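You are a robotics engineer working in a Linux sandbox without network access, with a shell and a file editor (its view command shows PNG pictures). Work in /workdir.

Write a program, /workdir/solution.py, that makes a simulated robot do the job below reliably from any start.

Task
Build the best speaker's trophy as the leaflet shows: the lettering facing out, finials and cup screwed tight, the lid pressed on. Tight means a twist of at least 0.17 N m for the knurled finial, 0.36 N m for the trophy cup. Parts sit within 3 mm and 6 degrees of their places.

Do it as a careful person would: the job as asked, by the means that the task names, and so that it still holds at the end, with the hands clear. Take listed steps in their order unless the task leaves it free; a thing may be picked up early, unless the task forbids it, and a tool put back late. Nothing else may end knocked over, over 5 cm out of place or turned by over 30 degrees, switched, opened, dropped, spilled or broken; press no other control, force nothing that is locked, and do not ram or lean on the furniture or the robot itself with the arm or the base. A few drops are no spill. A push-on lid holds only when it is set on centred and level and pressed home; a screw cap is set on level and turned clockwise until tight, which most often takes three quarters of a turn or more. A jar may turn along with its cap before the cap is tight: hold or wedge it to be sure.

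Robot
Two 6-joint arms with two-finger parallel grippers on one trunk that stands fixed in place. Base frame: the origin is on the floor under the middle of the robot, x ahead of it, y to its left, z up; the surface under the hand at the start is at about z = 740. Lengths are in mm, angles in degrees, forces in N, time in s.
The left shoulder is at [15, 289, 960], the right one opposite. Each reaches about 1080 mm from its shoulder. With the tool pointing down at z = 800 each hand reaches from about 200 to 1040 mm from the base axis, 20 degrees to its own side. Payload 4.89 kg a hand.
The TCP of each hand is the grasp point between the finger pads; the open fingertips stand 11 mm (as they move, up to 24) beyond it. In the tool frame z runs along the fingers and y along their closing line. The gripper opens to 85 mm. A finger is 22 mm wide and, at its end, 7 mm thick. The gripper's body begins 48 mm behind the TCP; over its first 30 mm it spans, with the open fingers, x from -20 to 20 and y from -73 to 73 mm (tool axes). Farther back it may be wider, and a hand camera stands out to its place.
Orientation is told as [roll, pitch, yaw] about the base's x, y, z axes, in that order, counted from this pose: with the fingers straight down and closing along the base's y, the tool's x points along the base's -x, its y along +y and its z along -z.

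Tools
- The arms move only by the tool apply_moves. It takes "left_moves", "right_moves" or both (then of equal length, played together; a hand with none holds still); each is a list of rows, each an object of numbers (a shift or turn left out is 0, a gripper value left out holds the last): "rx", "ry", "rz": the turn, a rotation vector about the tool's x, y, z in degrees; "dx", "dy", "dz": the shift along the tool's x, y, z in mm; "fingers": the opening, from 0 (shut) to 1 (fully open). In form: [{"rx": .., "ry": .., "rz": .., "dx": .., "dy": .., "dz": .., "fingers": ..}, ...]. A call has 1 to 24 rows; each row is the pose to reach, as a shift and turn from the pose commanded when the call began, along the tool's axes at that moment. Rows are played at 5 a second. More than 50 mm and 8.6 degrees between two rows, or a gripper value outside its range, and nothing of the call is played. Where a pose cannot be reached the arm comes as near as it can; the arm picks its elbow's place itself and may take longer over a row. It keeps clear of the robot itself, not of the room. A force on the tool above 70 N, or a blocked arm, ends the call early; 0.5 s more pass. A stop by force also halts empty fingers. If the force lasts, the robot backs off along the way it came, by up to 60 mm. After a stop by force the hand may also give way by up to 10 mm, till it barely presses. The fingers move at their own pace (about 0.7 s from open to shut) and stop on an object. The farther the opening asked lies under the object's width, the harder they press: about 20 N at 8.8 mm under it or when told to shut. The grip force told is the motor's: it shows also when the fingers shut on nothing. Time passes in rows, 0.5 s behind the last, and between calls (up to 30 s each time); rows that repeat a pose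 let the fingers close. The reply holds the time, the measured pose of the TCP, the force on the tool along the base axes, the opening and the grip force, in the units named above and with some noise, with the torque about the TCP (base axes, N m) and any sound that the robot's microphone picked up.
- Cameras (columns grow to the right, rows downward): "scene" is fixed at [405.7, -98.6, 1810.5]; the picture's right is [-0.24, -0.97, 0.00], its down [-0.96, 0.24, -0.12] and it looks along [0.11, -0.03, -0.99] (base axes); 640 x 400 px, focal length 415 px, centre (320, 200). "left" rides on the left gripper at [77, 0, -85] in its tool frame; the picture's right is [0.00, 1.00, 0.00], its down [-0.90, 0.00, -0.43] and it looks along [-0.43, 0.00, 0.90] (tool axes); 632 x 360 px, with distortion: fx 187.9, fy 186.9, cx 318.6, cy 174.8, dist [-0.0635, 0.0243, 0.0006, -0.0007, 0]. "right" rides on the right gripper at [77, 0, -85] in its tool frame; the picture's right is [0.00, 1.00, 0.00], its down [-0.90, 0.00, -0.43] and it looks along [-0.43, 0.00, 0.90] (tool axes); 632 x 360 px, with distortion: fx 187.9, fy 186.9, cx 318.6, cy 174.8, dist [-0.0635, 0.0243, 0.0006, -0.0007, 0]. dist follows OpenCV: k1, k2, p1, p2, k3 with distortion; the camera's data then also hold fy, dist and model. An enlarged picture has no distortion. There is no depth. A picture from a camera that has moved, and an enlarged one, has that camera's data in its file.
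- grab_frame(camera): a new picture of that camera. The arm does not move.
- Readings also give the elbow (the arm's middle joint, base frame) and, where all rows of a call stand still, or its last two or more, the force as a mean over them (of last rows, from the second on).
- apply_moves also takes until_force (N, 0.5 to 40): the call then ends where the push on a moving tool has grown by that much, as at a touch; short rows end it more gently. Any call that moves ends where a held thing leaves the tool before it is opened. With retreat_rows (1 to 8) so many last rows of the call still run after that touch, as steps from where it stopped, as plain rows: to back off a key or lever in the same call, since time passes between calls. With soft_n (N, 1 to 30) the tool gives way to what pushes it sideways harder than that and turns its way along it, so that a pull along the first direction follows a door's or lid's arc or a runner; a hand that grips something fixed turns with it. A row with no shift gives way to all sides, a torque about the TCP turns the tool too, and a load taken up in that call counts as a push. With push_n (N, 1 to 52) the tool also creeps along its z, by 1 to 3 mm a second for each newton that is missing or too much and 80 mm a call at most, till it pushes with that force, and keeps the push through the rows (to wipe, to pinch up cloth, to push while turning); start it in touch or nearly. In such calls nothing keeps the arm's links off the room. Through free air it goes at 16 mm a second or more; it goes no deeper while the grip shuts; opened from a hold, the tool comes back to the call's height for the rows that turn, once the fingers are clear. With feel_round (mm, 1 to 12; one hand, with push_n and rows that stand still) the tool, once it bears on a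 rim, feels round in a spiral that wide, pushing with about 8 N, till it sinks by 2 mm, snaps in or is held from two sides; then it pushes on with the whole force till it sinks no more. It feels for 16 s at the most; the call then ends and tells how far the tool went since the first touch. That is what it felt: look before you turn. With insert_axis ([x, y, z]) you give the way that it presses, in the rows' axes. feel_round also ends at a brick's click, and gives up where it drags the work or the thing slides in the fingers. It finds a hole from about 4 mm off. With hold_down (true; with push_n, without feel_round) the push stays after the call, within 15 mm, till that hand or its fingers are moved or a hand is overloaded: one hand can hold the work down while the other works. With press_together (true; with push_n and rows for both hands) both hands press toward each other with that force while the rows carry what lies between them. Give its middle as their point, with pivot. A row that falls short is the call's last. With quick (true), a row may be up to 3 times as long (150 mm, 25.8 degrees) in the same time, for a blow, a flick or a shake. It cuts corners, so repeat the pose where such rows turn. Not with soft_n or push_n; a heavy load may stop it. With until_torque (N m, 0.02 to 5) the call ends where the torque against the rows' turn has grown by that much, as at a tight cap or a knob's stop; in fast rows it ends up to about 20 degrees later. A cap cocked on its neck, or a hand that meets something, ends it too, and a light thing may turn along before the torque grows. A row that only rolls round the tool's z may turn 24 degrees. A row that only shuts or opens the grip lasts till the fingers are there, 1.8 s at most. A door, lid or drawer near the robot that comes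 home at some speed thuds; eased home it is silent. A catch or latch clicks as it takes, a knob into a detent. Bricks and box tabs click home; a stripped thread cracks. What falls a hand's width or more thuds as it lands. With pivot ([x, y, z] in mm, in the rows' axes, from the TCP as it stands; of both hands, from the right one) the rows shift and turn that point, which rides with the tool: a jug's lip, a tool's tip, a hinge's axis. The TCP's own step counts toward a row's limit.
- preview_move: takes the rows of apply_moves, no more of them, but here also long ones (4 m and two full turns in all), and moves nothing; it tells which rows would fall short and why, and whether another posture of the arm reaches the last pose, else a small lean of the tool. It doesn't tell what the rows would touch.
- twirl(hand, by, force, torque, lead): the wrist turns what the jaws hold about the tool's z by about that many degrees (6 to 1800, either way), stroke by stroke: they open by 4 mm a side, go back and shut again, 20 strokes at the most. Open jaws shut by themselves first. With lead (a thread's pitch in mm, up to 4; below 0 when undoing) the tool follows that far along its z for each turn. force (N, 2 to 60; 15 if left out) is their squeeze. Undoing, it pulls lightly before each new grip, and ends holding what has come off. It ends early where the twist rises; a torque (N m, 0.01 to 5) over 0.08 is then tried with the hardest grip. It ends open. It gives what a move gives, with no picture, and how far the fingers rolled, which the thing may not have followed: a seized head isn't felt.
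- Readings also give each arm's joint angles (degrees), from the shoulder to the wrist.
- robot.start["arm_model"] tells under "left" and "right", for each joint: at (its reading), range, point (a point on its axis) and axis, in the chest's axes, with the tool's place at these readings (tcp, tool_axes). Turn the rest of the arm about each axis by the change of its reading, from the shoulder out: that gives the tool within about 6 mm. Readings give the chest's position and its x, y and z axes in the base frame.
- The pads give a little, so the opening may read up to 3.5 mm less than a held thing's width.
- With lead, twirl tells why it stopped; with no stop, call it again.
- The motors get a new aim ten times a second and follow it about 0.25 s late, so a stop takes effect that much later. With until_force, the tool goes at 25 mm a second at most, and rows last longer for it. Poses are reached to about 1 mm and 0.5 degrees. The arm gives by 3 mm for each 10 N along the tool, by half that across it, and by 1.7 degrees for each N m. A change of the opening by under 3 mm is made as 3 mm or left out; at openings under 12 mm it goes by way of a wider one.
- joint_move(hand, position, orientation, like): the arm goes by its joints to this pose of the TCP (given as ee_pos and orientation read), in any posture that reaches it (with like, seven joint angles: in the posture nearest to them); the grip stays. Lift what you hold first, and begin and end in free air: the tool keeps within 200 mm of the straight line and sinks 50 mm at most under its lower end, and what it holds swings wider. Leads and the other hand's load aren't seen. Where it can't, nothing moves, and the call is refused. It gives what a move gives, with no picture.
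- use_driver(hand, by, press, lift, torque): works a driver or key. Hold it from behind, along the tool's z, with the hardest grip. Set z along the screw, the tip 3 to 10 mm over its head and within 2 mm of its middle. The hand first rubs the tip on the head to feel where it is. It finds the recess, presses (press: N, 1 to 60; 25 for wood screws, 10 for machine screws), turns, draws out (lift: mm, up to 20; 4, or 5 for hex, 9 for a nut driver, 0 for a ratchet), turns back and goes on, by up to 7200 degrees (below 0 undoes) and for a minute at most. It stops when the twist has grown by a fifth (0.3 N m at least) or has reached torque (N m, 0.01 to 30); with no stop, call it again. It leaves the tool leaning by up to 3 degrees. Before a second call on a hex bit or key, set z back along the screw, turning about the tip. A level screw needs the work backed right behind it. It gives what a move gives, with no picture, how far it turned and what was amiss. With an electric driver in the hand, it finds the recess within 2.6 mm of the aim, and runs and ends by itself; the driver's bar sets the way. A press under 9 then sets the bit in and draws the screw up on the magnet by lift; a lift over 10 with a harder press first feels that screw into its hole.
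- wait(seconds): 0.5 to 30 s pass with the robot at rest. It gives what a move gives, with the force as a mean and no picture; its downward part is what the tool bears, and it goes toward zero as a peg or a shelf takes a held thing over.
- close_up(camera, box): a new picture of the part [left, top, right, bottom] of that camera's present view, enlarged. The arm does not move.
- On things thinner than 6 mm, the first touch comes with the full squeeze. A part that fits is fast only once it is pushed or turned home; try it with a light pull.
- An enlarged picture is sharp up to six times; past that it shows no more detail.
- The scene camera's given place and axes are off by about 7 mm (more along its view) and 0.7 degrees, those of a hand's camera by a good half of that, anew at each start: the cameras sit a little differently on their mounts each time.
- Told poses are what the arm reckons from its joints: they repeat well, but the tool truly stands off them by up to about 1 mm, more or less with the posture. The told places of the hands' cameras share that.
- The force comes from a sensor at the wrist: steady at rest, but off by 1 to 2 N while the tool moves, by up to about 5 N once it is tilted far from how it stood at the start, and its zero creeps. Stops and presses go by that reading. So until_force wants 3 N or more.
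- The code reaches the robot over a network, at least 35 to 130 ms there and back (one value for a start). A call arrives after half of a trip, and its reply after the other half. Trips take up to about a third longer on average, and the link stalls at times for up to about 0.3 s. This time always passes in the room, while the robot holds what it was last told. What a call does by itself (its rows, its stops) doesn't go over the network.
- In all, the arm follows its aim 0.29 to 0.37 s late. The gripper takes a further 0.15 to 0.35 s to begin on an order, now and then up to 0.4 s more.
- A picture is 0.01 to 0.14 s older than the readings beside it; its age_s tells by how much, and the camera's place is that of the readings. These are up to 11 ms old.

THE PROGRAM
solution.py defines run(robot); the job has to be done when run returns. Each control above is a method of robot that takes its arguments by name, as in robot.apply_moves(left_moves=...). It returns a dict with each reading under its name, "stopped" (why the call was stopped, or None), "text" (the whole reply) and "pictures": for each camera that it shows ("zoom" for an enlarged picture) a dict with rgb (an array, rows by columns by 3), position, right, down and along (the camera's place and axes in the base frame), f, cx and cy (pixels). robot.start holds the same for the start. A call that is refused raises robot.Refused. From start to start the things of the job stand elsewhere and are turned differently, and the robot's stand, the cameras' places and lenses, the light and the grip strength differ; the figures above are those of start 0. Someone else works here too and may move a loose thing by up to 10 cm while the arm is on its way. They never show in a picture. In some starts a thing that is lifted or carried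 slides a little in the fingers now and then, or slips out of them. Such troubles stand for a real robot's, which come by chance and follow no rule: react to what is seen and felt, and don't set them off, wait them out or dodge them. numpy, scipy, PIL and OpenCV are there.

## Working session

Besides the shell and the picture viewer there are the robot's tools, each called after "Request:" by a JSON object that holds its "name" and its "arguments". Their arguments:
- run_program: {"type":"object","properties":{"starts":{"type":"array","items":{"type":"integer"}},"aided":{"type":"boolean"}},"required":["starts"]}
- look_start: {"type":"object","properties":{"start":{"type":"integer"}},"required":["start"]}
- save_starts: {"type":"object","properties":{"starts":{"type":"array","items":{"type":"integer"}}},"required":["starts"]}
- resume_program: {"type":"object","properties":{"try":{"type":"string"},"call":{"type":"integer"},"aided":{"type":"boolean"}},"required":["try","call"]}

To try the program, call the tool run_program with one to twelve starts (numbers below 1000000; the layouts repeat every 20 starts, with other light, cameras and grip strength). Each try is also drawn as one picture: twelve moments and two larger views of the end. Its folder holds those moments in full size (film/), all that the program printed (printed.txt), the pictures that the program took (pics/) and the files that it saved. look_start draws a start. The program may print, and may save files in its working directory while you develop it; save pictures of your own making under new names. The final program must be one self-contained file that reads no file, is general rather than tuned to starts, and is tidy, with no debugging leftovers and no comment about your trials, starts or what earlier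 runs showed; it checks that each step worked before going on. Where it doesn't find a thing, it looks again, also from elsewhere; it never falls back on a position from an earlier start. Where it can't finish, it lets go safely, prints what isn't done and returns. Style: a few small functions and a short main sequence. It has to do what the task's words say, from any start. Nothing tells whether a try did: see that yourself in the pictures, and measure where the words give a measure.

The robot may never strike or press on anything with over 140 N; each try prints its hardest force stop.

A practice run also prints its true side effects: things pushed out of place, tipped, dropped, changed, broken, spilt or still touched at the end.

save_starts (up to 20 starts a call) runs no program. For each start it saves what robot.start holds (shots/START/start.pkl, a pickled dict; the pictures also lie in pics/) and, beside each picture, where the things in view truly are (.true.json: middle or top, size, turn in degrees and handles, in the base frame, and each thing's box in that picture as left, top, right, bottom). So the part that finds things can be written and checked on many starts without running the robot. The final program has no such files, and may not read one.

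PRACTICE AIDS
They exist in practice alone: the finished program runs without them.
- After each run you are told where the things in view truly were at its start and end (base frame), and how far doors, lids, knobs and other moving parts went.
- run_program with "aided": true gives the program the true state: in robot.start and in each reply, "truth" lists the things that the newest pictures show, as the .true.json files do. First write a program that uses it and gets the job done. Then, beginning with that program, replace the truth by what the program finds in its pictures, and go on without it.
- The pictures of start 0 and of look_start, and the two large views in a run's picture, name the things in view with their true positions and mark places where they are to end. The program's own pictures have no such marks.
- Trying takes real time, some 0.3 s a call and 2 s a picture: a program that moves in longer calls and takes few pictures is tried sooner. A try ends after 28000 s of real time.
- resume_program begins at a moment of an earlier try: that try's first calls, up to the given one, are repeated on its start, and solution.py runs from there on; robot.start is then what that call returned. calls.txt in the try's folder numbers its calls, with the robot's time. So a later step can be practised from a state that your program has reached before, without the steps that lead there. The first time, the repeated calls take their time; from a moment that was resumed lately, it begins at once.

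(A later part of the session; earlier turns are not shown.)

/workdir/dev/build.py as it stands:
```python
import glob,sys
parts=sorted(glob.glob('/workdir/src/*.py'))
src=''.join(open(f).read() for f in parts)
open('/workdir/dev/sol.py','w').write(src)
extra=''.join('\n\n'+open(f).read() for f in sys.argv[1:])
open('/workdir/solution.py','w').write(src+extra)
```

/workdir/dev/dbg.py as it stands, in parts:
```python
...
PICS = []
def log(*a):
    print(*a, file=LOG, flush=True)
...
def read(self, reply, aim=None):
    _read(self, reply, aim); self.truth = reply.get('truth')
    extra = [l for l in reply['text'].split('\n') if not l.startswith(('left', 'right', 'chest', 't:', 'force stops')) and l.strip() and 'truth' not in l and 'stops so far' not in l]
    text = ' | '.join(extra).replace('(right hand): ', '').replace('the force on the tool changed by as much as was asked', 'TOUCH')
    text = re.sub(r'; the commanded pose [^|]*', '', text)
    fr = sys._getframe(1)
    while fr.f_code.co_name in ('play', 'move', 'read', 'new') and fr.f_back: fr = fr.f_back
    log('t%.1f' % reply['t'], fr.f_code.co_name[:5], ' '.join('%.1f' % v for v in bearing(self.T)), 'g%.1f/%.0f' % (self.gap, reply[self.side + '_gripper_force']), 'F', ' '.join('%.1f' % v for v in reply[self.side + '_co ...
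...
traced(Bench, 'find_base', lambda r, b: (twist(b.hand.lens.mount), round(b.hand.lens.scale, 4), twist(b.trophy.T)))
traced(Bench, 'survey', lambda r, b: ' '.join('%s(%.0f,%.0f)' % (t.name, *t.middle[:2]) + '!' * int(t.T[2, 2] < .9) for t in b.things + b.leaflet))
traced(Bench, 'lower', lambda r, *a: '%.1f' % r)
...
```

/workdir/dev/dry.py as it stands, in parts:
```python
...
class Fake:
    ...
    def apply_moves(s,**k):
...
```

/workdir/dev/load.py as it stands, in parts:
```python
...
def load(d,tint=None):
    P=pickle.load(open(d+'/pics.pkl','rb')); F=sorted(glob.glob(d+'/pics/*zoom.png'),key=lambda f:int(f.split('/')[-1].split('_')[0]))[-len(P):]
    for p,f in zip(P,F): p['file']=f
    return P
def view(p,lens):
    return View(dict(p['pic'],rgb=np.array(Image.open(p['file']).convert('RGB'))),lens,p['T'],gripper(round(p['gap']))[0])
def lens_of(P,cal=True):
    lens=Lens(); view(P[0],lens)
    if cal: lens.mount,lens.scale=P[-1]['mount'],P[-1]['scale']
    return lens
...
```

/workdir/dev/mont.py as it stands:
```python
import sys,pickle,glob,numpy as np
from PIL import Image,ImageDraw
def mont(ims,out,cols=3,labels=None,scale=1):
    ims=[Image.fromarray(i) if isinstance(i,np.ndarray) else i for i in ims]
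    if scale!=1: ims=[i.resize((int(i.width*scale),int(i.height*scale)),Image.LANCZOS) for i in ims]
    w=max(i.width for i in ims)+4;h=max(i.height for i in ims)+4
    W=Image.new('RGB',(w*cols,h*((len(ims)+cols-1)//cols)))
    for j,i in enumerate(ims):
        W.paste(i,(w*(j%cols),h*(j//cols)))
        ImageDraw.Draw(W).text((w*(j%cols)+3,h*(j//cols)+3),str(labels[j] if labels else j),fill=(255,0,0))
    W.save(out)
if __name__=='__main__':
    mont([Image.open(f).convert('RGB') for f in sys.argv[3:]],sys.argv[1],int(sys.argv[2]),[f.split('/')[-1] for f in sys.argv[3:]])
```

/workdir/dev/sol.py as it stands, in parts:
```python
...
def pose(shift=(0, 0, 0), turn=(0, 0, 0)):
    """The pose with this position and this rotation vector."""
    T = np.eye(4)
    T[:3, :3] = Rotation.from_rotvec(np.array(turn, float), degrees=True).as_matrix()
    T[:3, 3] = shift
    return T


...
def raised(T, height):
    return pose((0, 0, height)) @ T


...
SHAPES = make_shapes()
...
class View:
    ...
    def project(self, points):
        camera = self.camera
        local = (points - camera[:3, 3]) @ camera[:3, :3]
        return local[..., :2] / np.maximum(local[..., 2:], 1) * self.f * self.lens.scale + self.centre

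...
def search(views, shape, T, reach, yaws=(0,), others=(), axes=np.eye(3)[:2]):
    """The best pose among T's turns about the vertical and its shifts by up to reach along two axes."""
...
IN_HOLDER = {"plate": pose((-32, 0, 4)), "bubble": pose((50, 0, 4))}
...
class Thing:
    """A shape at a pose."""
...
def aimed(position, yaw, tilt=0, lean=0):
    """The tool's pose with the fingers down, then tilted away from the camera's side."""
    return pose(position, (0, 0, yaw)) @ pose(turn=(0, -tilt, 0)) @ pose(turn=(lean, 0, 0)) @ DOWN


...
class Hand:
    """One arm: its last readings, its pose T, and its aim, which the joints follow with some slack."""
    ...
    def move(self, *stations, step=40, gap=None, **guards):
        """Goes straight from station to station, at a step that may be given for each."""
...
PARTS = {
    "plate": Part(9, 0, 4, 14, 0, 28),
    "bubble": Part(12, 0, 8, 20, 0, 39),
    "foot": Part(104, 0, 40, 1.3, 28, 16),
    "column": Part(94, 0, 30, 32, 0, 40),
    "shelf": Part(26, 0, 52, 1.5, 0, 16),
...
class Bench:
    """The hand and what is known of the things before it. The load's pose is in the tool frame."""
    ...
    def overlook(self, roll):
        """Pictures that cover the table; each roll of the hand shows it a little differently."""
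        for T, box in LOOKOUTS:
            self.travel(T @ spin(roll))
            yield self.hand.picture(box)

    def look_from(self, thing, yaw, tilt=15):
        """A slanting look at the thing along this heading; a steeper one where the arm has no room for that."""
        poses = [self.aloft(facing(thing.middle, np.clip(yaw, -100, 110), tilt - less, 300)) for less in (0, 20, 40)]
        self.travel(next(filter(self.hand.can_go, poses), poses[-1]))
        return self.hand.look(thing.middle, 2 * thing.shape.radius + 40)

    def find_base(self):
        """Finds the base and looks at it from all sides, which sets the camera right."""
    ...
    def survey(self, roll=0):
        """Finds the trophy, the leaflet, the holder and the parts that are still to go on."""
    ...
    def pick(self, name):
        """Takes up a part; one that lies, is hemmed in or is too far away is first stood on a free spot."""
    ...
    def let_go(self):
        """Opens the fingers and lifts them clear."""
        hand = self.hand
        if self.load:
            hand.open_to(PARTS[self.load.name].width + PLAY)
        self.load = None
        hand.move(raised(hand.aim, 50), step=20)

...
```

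View /tmp/m.png

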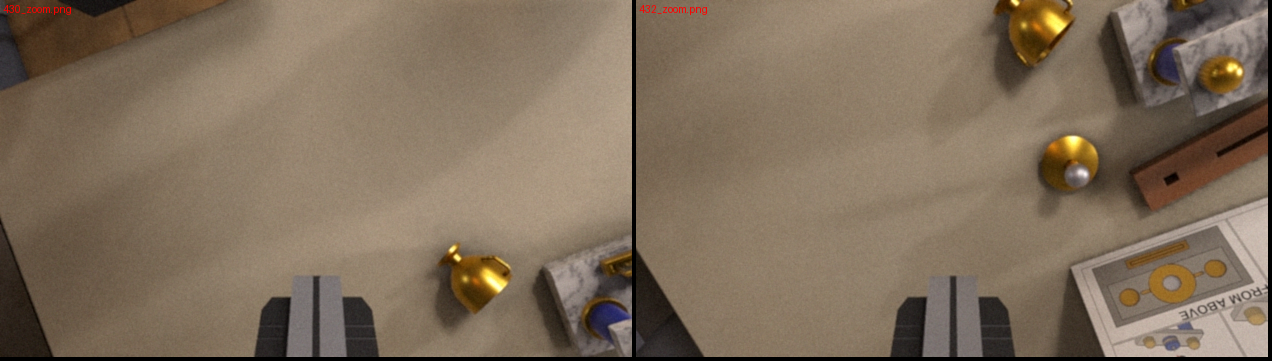

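```bash
cd /workdir; sed -i "s/traced(Bench, 'survey', lambda r, b:/traced(Bench, 'survey', lambda r, b, *a:/" dev/dbg.py; cat > dev/x11.py <<'E'
TRUE = {'plate': 'engraved plate', 'bubble': 'speech bubble', 'cup': 'trophy cup', 'lid': 'trophy lid'}
def fumble(b, rng):
    hand, name = b.hand, b.load.name
    a = rng.uniform(0, 2 * np.pi); way = np.array([np.cos(a), np.sin(a), 0])
    tilt = {'plate': rng.uniform(0, 6), 'bubble': rng.uniform(0, 6), 'cup': rng.uniform(8, 30), 'lid': rng.uniform(30, 48)}.get(name, rng.uniform(12, 28))
    A = raised(hand.aim, rng.uniform(15, 70))
    hand.move(A, step=35)
    A = A @ pose(turn=np.array([way[0], way[1] * (1 if name != 'lid' else 3), 0]) / norm([way[0], way[1] * (1 if name != 'lid' else 3)]) * tilt)
    hand.move(A)
    side = rng.uniform(0, 8 if name in IN_HOLDER else 14)
    rows = hand.rows([pose(way * side * k + (0, 0, 10 * k)) @ A for k in range(1, 6)])
    rows[0]['fingers'] = (PARTS[name].width + 8) / 85
    hand.read(hand.robot.apply_moves(right_moves=rows)); b.load = None
    hand.move(raised(hand.aim, 30))
def run(robot):
    b = Bench(Hand(robot, 'right')); hand = b.hand
    Hand(robot, 'left').move(aimed((380, 470, 1100), 0))
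    b.find_base(); b.survey()
    rng = np.random.default_rng(int(abs(b.trophy.T[0, 3] * 1000)))
    for name in ('bubble', 'plate', 'cup', 'lid'):
        try:
            b.tried = []; b.pick(name); fumble(b, rng)
        except Trouble as e:
            print(name, e); b.let_go()
    log('SURVEY', len(PICS))
    list(b.overlook(0))
    tr = {t['name']: t for p in PICS[-6:] for t in p['truth']}
    for name, full in TRUE.items():
        t = tr.get(full)
        if t:
            log('LOOK', name, len(PICS), t)
            th = Thing(name, pose(np.array(t['centre']) - SHAPES[name].middle))
            try:
                for yaw in (-40, 50): b.look_from(th, yaw, 0)
            except Trouble as e: print(e)
E
python dev/build.py dev/dbg.py dev/x11.py
```

```text
(no output)
```

Request:
{"name": "run_program", "arguments": {"starts": [112,113,114,115,116,117,118,119], "aided": true}}

```text
start 112: the program ran to its end; ended at 225 s after 118 calls; force stops 0; side effects: none; picture: runs/025_start112/film.png
truly, at the start (base frame, mm): trophy base middle [526.0, -86.0, 806.0], turned -89.0 degrees; engraved plate middle [663.0, -63.0, 761.0], turned -116.0 degrees; speech bubble middle [626.0, -137.0, 771.0], turned -116.0 degrees; column foot middle [391.0, 9.0, 745.0], turned 98.0 degrees; trophy column middle [546.0, 70.0, 774.0], turned 124.0 degrees; column foot middle [419.0, -94.0, 745.0], turned -35.0 degrees; trophy column middle [566.0, 171.0, 774.0], turned -100.0 degrees; marble shelf middle [645.0, 190.0, 762.0], turned 86.0 degrees; short riser middle [559.0, -233.0, 751.0], turned 76.0 degrees; knurled finial middle [444.0, -301.0, 753.0], turned -15.0 degrees; knurled finial middle [583.0, -379.0, 753.0], turned 32.0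 degrees; trophy cup middle [393.0, -219.0, 769.0], turned 117.0 degrees; trophy lid middle [688.0, -248.0, 769.0], turned 77.0 degrees; leaflet middle [849.0, -213.0, 873.0], turned -86.0 degrees; plate holder middle [649.0, -92.0, 748.0], turned -116.0 degrees
truly, at the end (base frame, mm): trophy base middle [526.0, -86.0, 806.0], turned -89.0 degrees; engraved plate middle [660.0, -62.0, 761.0], turned -116.0 degrees; speech bubble middle [654.0, -175.0, 744.0], turned -2.0 degrees; column foot middle [391.0, 9.0, 745.0], turned 98.0 degrees; trophy column middle [546.0, 70.0, 774.0], turned 124.0 degrees; column foot middle [419.0, -94.0, 745.0], turned -35.0 degrees; trophy column middle [566.0, 171.0, 774.0], turned -100.0 degrees; marble shelf middle [645.0, 190.0, 762.0], turned 86.0 degrees; short riser middle [559.0, -233.0, 751.0], turned 76.0 degrees; knurled finial middle [444.0, -301.0, 753.0], turned -15.0 degrees; knurled finial middle [583.0, -379.0, 753.0], turned 32.0 degrees; trophy cup middle [439.0, -174.0, 763.0], turned 163.0 degrees; trophy lid middle [620.0, -237.0, 769.0], turned 70.0 degrees; plate holder middle [648.0, -91.0, 748.0], turned -116.0 degrees; leaflet middle [849.0, -213.0, 873.0], turned -86.0 degrees

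start 113: the program ran to its end; ended at 216 s after 117 calls; force stops 0; side effects: none; picture: runs/025_start113/film.png
truly, at the start (base frame, mm): trophy base middle [562.0, -127.0, 806.0], turned 90.0 degrees; engraved plate middle [697.0, -82.0, 761.0], turned -86.0 degrees; speech bubble middle [703.0, -164.0, 771.0], turned -86.0 degrees; column foot middle [521.0, -262.0, 745.0], turned -93.0 degrees; trophy column middle [415.0, -115.0, 774.0], turned 161.0 degrees; column foot middle [543.0, 97.0, 745.0], turned -151.0 degrees; trophy column middle [499.0, 200.0, 774.0], turned 148.0 degrees; marble shelf middle [702.0, 97.0, 762.0], turned -106.0 degrees; short riser middle [504.0, -373.0, 751.0], turned -135.0 degrees; knurled finial middle [470.0, -275.0, 753.0], turned 176.0 degrees; knurled finial middle [473.0, -89.0, 753.0], turned -73.0 degrees; trophy cup middle [597.0, -393.0, 769.0], turned -159.0 degrees; trophy lid middle [667.0, -300.0, 769.0], turned 155.0 degrees; plate holder middle [699.0, -114.0, 748.0], turned -86.0 degrees; leaflet middle [871.0, -110.0, 873.0], turned -93.0 degrees
truly, at the end (base frame, mm): trophy base middle [562.0, -127.0, 806.0], turned 90.0 degrees; engraved plate middle [711.0, -82.0, 758.0], turned -94.0 degrees; speech bubble middle [769.0, -238.0, 757.0], turned 137.0 degrees; column foot middle [521.0, -262.0, 745.0], turned -93.0 degrees; trophy column middle [415.0, -115.0, 774.0], turned 161.0 degrees; column foot middle [543.0, 97.0, 745.0], turned -151.0 degrees; trophy column middle [499.0, 200.0, 774.0], turned 148.0 degrees; marble shelf middle [702.0, 97.0, 762.0], turned -106.0 degrees; short riser middle [504.0, -373.0, 751.0], turned -135.0 degrees; knurled finial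 middle [470.0, -275.0, 753.0], turned 176.0 degrees; knurled finial middle [473.0, -89.0, 753.0], turned -73.0 degrees; trophy cup middle [590.0, -354.0, 763.0], turned 168.0 degrees; trophy lid middle [678.0, -309.0, 769.0], turned 169.0 degrees; plate holder middle [699.0, -114.0, 748.0], turned -86.0 degrees; leaflet middle [871.0, -110.0, 873.0], turned -93.0 degrees

start 114: the program ran to its end; ended at 201 s after 110 calls; force stops 0; side effects: none; picture: runs/025_start114/film.png
truly, at the start (base frame, mm): trophy base middle [499.0, -74.0, 806.0], turned -37.0 degrees; engraved plate middle [646.0, -77.0, 761.0], turned -95.0 degrees; speech bubble middle [639.0, -159.0, 771.0], turned -95.0 degrees; column foot middle [564.0, 67.0, 745.0], turned 17.0 degrees; trophy column middle [601.0, 208.0, 774.0], turned 149.0 degrees; column foot middle [421.0, 144.0, 745.0], turned -131.0 degrees; trophy column middle [348.0, -3.0, 774.0], turned 95.0 degrees; marble shelf middle [691.0, 92.0, 762.0], turned 89.0 degrees; short riser middle [468.0, -216.0, 751.0], turned 164.0 degrees; knurled finial middle [723.0, -311.0, 753.0], turned -123.0 degrees; knurled finial middle [607.0, -226.0, 753.0], turned -73.0 degrees; trophy cup middle [424.0, -343.0, 769.0], turned -60.0 degrees; trophy lid middle [617.0, -328.0, 769.0], turned 2.0 degrees; leaflet middle [858.0, -24.0, 873.0], turned -87.0 degrees; plate holder middle [643.0, -109.0, 748.0], turned -95.0 degrees
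truly, at the end (base frame, mm): trophy base middle [499.0, -74.0, 806.0], turned -37.0 degrees; engraved plate middle [689.0, -75.0, 742.0], turned -89.0 degrees; speech bubble middle [639.0, -158.0, 771.0], turned -97.0 degrees; column foot middle [564.0, 67.0, 745.0], turned 17.0 degrees; trophy column middle [601.0, 208.0, 774.0], turned 149.0 degrees; column foot middle [421.0, 144.0, 745.0], turned -131.0 degrees; trophy column middle [348.0, -3.0, 774.0], turned 95.0 degrees; marble shelf middle [691.0, 92.0, 762.0], turned 89.0 degrees; short riser middle [468.0, -216.0, 751.0], turned 164.0 degrees; knurled finial middle [723.0, -311.0, 753.0], turned -123.0 degrees; knurled finial middle [607.0, -226.0, 753.0], turned -73.0 degrees; trophy cup middle [375.0, -394.0, 769.0], turned -61.0 degrees; trophy lid middle [630.0, -309.0, 769.0], turned -4.0 degrees; plate holder middle [643.0, -109.0, 748.0], turned -95.0 degrees; leaflet middle [858.0, -24.0, 873.0], turned -87.0 degrees
cup the cup is not where it was

start 115: the program ran to its end; ended at 221 s after 117 calls; force stops 0; side effects: none; picture: runs/025_start115/film.png
truly, at the start (base frame, mm): trophy base middle [567.0, -93.0, 806.0], turned -93.0 degrees; engraved plate middle [711.0, -43.0, 761.0], turned -81.0 degrees; speech bubble middle [723.0, -124.0, 771.0], turned -81.0 degrees; column foot middle [402.0, -149.0, 745.0], turned 173.0 degrees; trophy column middle [521.0, -247.0, 774.0], turned -138.0 degrees; column foot middle [466.0, -1.0, 745.0], turned 109.0 degrees; trophy column middle [399.0, 149.0, 774.0], turned 78.0 degrees; marble shelf middle [697.0, 114.0, 762.0], turned -97.0 degrees; short riser middle [366.0, -349.0, 751.0], turned -173.0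 degrees; knurled finial middle [439.0, -320.0, 753.0], turned -129.0 degrees; knurled finial middle [687.0, -224.0, 753.0], turned -154.0 degrees; trophy cup middle [607.0, -294.0, 769.0], turned 56.0 degrees; trophy lid middle [622.0, -428.0, 769.0], turned -65.0 degrees; plate holder middle [716.0, -74.0, 748.0], turned -81.0 degrees; leaflet middle [872.0, -107.0, 873.0], turned -90.0 degrees
truly, at the end (base frame, mm): trophy base middle [567.0, -93.0, 806.0], turned -93.0 degrees; engraved plate middle [755.0, -36.0, 742.0], turned -92.0 degrees; speech bubble middle [719.0, -183.0, 744.0], turned 51.0 degrees; column foot middle [402.0, -149.0, 745.0], turned 173.0 degrees; trophy column middle [521.0, -247.0, 774.0], turned -138.0 degrees; column foot middle [466.0, -1.0, 745.0], turned 109.0 degrees; trophy column middle [399.0, 149.0, 774.0], turned 78.0 degrees; marble shelf middle [697.0, 114.0, 762.0], turned -97.0 degrees; short riser middle [366.0, -349.0, 751.0], turned -173.0 degrees; knurled finial middle [439.0, -320.0, 753.0], turned -129.0 degrees; knurled finial middle [687.0, -224.0, 753.0], turned -154.0 degrees; trophy cup middle [616.0, -294.0, 769.0], turned 50.0 degrees; trophy lid middle [632.0, -442.0, 769.0], turned -55.0 degrees

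start 116: the program ran to its end; ended at 212 s after 117 calls; force stops 0; side effects: none; picture: runs/025_start116/film.png
truly, at the start (base frame, mm): trophy base middle [593.0, -85.0, 806.0], turned -91.0 degrees; engraved plate middle [689.0, -31.0, 761.0], turned -92.0 degrees; speech bubble middle [686.0, -113.0, 771.0], turned -92.0 degrees; column foot middle [445.0, 127.0, 745.0], turned -107.0 degrees; trophy column middle [384.0, 39.0, 774.0], turned 53.0 degrees; column foot middle [504.0, 57.0, 745.0], turned -69.0 degrees; trophy column middle [633.0, 83.0, 774.0], turned 176.0 degrees; marble shelf middle [744.0, 129.0, 762.0], turned 166.0 degrees; short riser middle [569.0, -345.0, 751.0], turned 117.0 degrees; knurled finial middle [621.0, -289.0, 753.0], turned -156.0 degrees; knurled finial middle [363.0, -129.0, 753.0], turned -43.0 degrees; trophy cup middle [418.0, -45.0, 769.0], turned 52.0 degrees; trophy lid middle [578.0, -222.0, 769.0], turned -90.0 degrees; plate holder middle [688.0, -63.0, 748.0], turned -92.0 degrees; leaflet middle [845.0, -164.0, 873.0], turned -95.0 degrees
truly, at the end (base frame, mm): trophy base middle [593.0, -85.0, 806.0], turned -91.0 degrees; engraved plate middle [703.0, -31.0, 758.0], turned -92.0 degrees; speech bubble middle [729.0, -137.0, 744.0], turned -4.0 degrees; column foot middle [445.0, 127.0, 745.0], turned -107.0 degrees; trophy column middle [384.0, 39.0, 774.0], turned 53.0 degrees; column foot middle [504.0, 57.0, 745.0], turned -69.0 degrees; trophy column middle [633.0, 83.0, 774.0], turned 176.0 degrees; marble shelf middle [744.0, 129.0, 762.0], turned 166.0 degrees; short riser middle [569.0, -345.0, 751.0], turned 117.0 degrees; knurled finial middle [623.0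, -291.0, 753.0], turned -157.0 degrees; knurled finial middle [363.0, -129.0, 753.0], turned -43.0 degrees; trophy cup middle [350.0, -18.0, 763.0], turned 81.0 degrees; trophy lid middle [586.0, -270.0, 769.0], turned -86.0 degrees; leaflet middle [845.0, -164.0, 873.0], turned -95.0 degrees; plate holder middle [688.0, -63.0, 748.0], turned -92.0 degrees

start 117: the program ran to its end; ended at 199 s after 109 calls; force stops 0; side effects: none; picture: runs/025_start117/film.png
truly, at the start (base frame, mm): trophy base middle [599.0, -142.0, 806.0], turned -97.0 degrees; engraved plate middle [698.0, -54.0, 761.0], turned -84.0 degrees; speech bubble middle [707.0, -135.0, 771.0], turned -84.0 degrees; column foot middle [679.0, 35.0, 745.0], turned 94.0 degrees; trophy column middle [466.0, -227.0, 774.0], turned -159.0 degrees; column foot middle [454.0, 35.0, 745.0], turned 22.0 degrees; trophy column middle [611.0, 15.0, 774.0], turned -20.0 degrees; marble shelf middle [802.0, 123.0, 762.0], turned -178.0 degrees; short riser middle [721.0, -295.0, 751.0], turned 82.0 degrees; knurled finial middle [453.0, -101.0, 753.0], turned -125.0 degrees; knurled finial middle [667.0, -391.0, 753.0], turned -150.0 degrees; trophy cup middle [528.0, -314.0, 769.0], turned -151.0 degrees; trophy lid middle [511.0, -438.0, 769.0], turned -44.0 degrees; plate holder middle [701.0, -86.0, 748.0], turned -84.0 degrees; leaflet middle [881.0, -197.0, 873.0], turned -88.0 degrees
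truly, at the end (base frame, mm): trophy base middle [599.0, -142.0, 806.0], turned -97.0 degrees; engraved plate middle [704.0, -52.0, 773.0], turned -84.0 degrees; speech bubble middle [706.0, -135.0, 771.0], turned -84.0 degrees; column foot middle [679.0, 35.0, 745.0], turned 94.0 degrees; trophy column middle [466.0, -227.0, 774.0], turned -159.0 degrees; column foot middle [454.0, 35.0, 745.0], turned 22.0 degrees; trophy column middle [611.0, 15.0, 774.0], turned -20.0 degrees; marble shelf middle [802.0, 123.0, 762.0], turned -178.0 degrees; short riser middle [721.0, -295.0, 751.0], turned 82.0 degrees; knurled finial middle [453.0, -101.0, 753.0], turned -125.0 degrees; knurled finial middle [667.0, -391.0, 753.0], turned -150.0 degrees; trophy cup middle [551.0, -342.0, 763.0], turned -85.0 degrees; trophy lid middle [446.0, -480.0, 769.0], turned -41.0 degrees
lid the lid is not where it was

start 118: the program ran to its end; ended at 215 s after 117 calls; force stops 0; side effects: none; picture: runs/025_start118/film.png
truly, at the start (base frame, mm): trophy base middle [547.0, -117.0, 806.0], turned 119.0 degrees; engraved plate middle [726.0, -34.0, 761.0], turned -95.0 degrees; speech bubble middle [719.0, -116.0, 771.0], turned -95.0 degrees; column foot middle [650.0, 104.0, 745.0], turned 92.0 degrees; trophy column middle [423.0, -131.0, 774.0], turned -115.0 degrees; column foot middle [496.0, 116.0, 745.0], turned -138.0 degrees; trophy column middle [394.0, 150.0, 774.0], turned 102.0 degrees; marble shelf middle [643.0, 217.0, 762.0], turned 5.0 degrees; short riser middle [669.0, -257.0, 751.0], turned -12.0 degrees; knurled finial middle [459.0, 47.0, 753.0], turned 103.0 degrees; knurled finial middle [319.0, -344.0, 753.0],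 turned -18.0 degrees; trophy cup middle [578.0, -351.0, 769.0], turned -108.0 degrees; trophy lid middle [665.0, -367.0, 769.0], turned -180.0 degrees; plate holder middle [723.0, -66.0, 748.0], turned -95.0 degrees
truly, at the end (base frame, mm): trophy base middle [547.0, -117.0, 806.0], turned 119.0 degrees; engraved plate middle [725.0, -40.0, 767.0], turned -95.0 degrees; speech bubble middle [641.0, -161.0, 744.0], turned -22.0 degrees; column foot middle [650.0, 104.0, 745.0], turned 92.0 degrees; trophy column middle [423.0, -131.0, 774.0], turned -115.0 degrees; column foot middle [496.0, 116.0, 745.0], turned -138.0 degrees; trophy column middle [394.0, 150.0, 774.0], turned 102.0 degrees; marble shelf middle [643.0, 217.0, 762.0], turned 5.0 degrees; short riser middle [669.0, -257.0, 751.0], turned -12.0 degrees; knurled finial middle [459.0, 47.0, 753.0], turned 103.0 degrees; knurled finial middle [319.0, -344.0, 753.0], turned -18.0 degrees; trophy cup middle [601.0, -379.0, 763.0], turned -179.0 degrees; trophy lid middle [715.0, -383.0, 769.0], turned 172.0 degrees; leaflet middle [870.0, -94.0, 873.0], turned -91.0 degrees; plate holder middle [723.0, -66.0, 748.0], turned -95.0 degrees

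start 119: the program ran to its end; ended at 222 s after 117 calls; force stops 0; side effects: none; picture: runs/025_start119/film.png
truly, at the start (base frame, mm): trophy base middle [447.0, -74.0, 806.0], turned 62.0 degrees; engraved plate middle [688.0, -132.0, 761.0], turned -91.0 degrees; speech bubble middle [686.0, -214.0, 771.0], turned -91.0 degrees; column foot middle [531.0, 88.0, 745.0], turned -34.0 degrees; trophy column middle [620.0, -254.0, 774.0], turned 14.0 degrees; column foot middle [403.0, 208.0, 745.0], turned -164.0 degrees; trophy column middle [569.0, -92.0, 774.0], turned -37.0 degrees; marble shelf middle [643.0, 222.0, 762.0], turned -79.0 degrees; short riser middle [288.0, -276.0, 751.0], turned 131.0 degrees; knurled finial middle [565.0, -441.0, 753.0], turned 68.0 degrees; knurled finial middle [572.0, -181.0, 753.0], turned 72.0 degrees; trophy cup middle [522.0, -322.0, 769.0], turned -171.0 degrees; trophy lid middle [652.0, -389.0, 769.0], turned -5.0 degrees; leaflet middle [852.0, -79.0, 873.0], turned -85.0 degrees; plate holder middle [687.0, -164.0, 748.0], turned -91.0 degrees
truly, at the end (base frame, mm): trophy base middle [447.0, -74.0, 806.0], turned 62.0 degrees; engraved plate middle [696.0, -130.0, 758.0], turned -102.0 degrees; speech bubble middle [686.0, -214.0, 771.0], turned -91.0 degrees; column foot middle [531.0, 88.0, 745.0], turned -34.0 degrees; trophy column middle [620.0, -254.0, 774.0], turned 14.0 degrees; column foot middle [403.0, 208.0, 745.0], turned -164.0 degrees; trophy column middle [569.0, -92.0, 774.0], turned -37.0 degrees; marble shelf middle [643.0, 222.0, 762.0], turned -79.0 degrees; short riser middle [288.0, -276.0, 751.0], turned 131.0 degrees; knurled finial middle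 [565.0, -441.0, 753.0], turned 68.0 degrees; knurled finial middle [572.0, -181.0, 753.0], turned 72.0 degrees; trophy cup middle [530.0, -311.0, 769.0], turned -166.0 degrees; trophy lid middle [619.0, -365.0, 769.0], turned 1.0 degrees; plate holder middle [687.0, -164.0, 748.0], turned -91.0 degrees; leaflet middle [852.0, -79.0, 873.0], turned -85.0 degrees
```

```bash
cd /workdir/dev; cat > t17.py <<'E'
from load import *
import re
for name in sys.argv[1:]:
    ims=[];lab=[]
    for d in sorted(glob.glob('../runs/025*')):
        P=load(d); m=re.search(r'LOOK %s (\d+) (.*)'%name,open(d+'/log.txt').read()); t=eval(m[2]); n=int(m[1])
        print(name,d[-3:],t['centre'],t['yaw'],t['tilt'])
        if t['tilt']>3:
            ims+=[Image.open(P[n+1]['file']).convert('RGB').crop((116,0,516,360))]; lab+=[name+d[-3:]]
    globals().setdefault('A',[]).extend(ims); globals().setdefault('B',[]).extend(lab)
mont(A,'/tmp/m.png',5,B,0.7)
E
python t17.py plate bubble cup | tr '\n' ';'
```

```text
plate 112 [660.0, -62.0, 761.0] -116.0 11;plate 113 [711.0, -82.0, 758.0] -94.0 90;plate 114 [689.0, -75.0, 742.0] -89.0 90;plate 115 [755.0, -36.0, 742.0] -92.0 90;plate 116 [703.0, -31.0, 758.0] -92.0 90;plate 117 [704.0, -52.0, 773.0] -84.0 0;plate 118 [725.0, -40.0, 767.0] -95.0 11;plate 119 [696.0, -130.0, 758.0] -102.0 90;bubble 112 [654.0, -175.0, 744.0] -2.0 90;bubble 113 [769.0, -238.0, 757.0] 137.0 67;bubble 114 [639.0, -158.0, 771.0] -97.0 0;bubble 115 [719.0, -183.0, 744.0] 51.0 90;bubble 116 [729.0, -137.0, 744.0] -4.0 90;bubble 117 [706.0, -135.0, 771.0] -84.0 0;bubble 118 [641.0, -161.0, 744.0] -22.0 90;bubble 119 [686.0, -214.0, 771.0] -91.0 0;cup 112 [439.0, -174.0, 763.0] 163.0 75;cup 113 [590.0, -354.0, 763.0] 168.0 74;cup 114 [375.0, -394.0, 769.0] -61.0 0;cup 115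 [616.0, -294.0, 769.0] 50.0 0;cup 116 [350.0, -18.0, 763.0] 81.0 74;cup 117 [551.0, -342.0, 763.0] -85.0 74;cup 118 [601.0, -379.0, 763.0] -179.0 74;cup 119 [530.0, -311.0, 769.0] -166.0 0;
```

View /tmp/m.png

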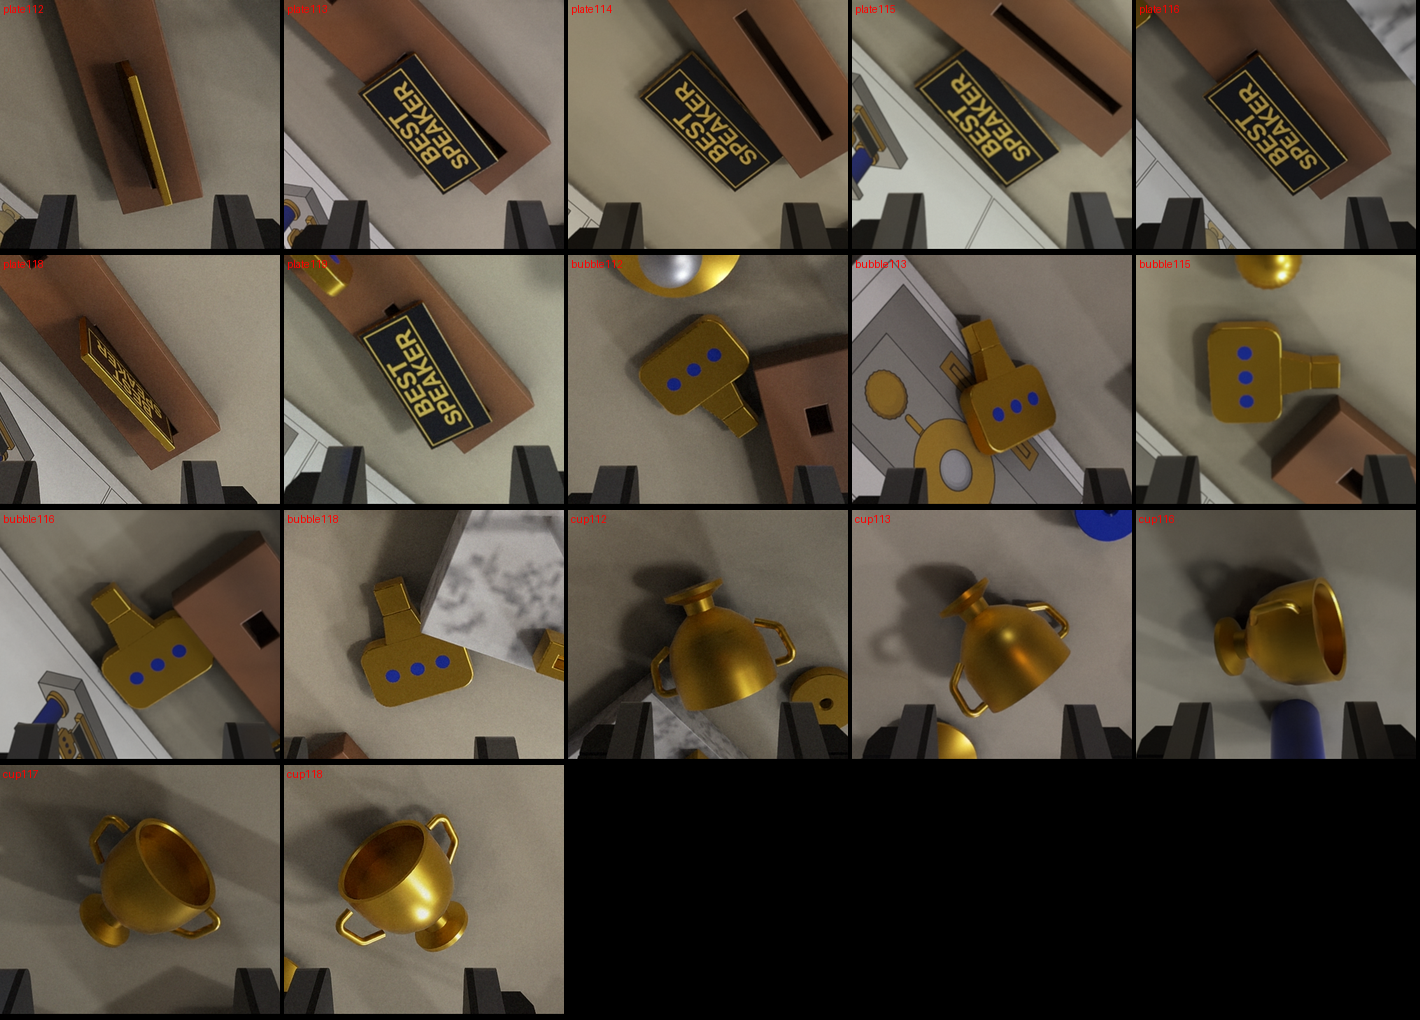

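```bash
cd /workdir/dev; export OMP_NUM_THREADS=1; cat > t18.py <<'E'
from load import *
import re
pal=np.array([[120,110,90],[255,210,0],[0,0,255],[220,220,220],[170,50,20]],np.uint8); ims=[]
for d in ('113','114','117','118'):
    d='../runs/025_start'+d; P=load(d); lens=lens_of(P); L=open(d+'/log.txt').read(); n=int(re.search(r'SURVEY (\d+)',L)[1])
    t=eval(re.search(r'LOOK plate \d+ (.*)',L)[1]); c=np.array(t['centre'])
    for k in (0,3):
        v=view(P[n+k],lens); u,w=v.project(c+(0,-30,0)).astype(int); u=np.clip(u,85,632-85); w=np.clip(w,60,v.rgb.shape[0]-60)
        ims+=[a[w-60:w+60,u-85:u+85] for a in (v.rgb.astype(np.uint8),pal[v.colours])]
mont(ims,'/tmp/m.png',4,None,1.8)
E
python t18.py
```

```text
(no output)
```

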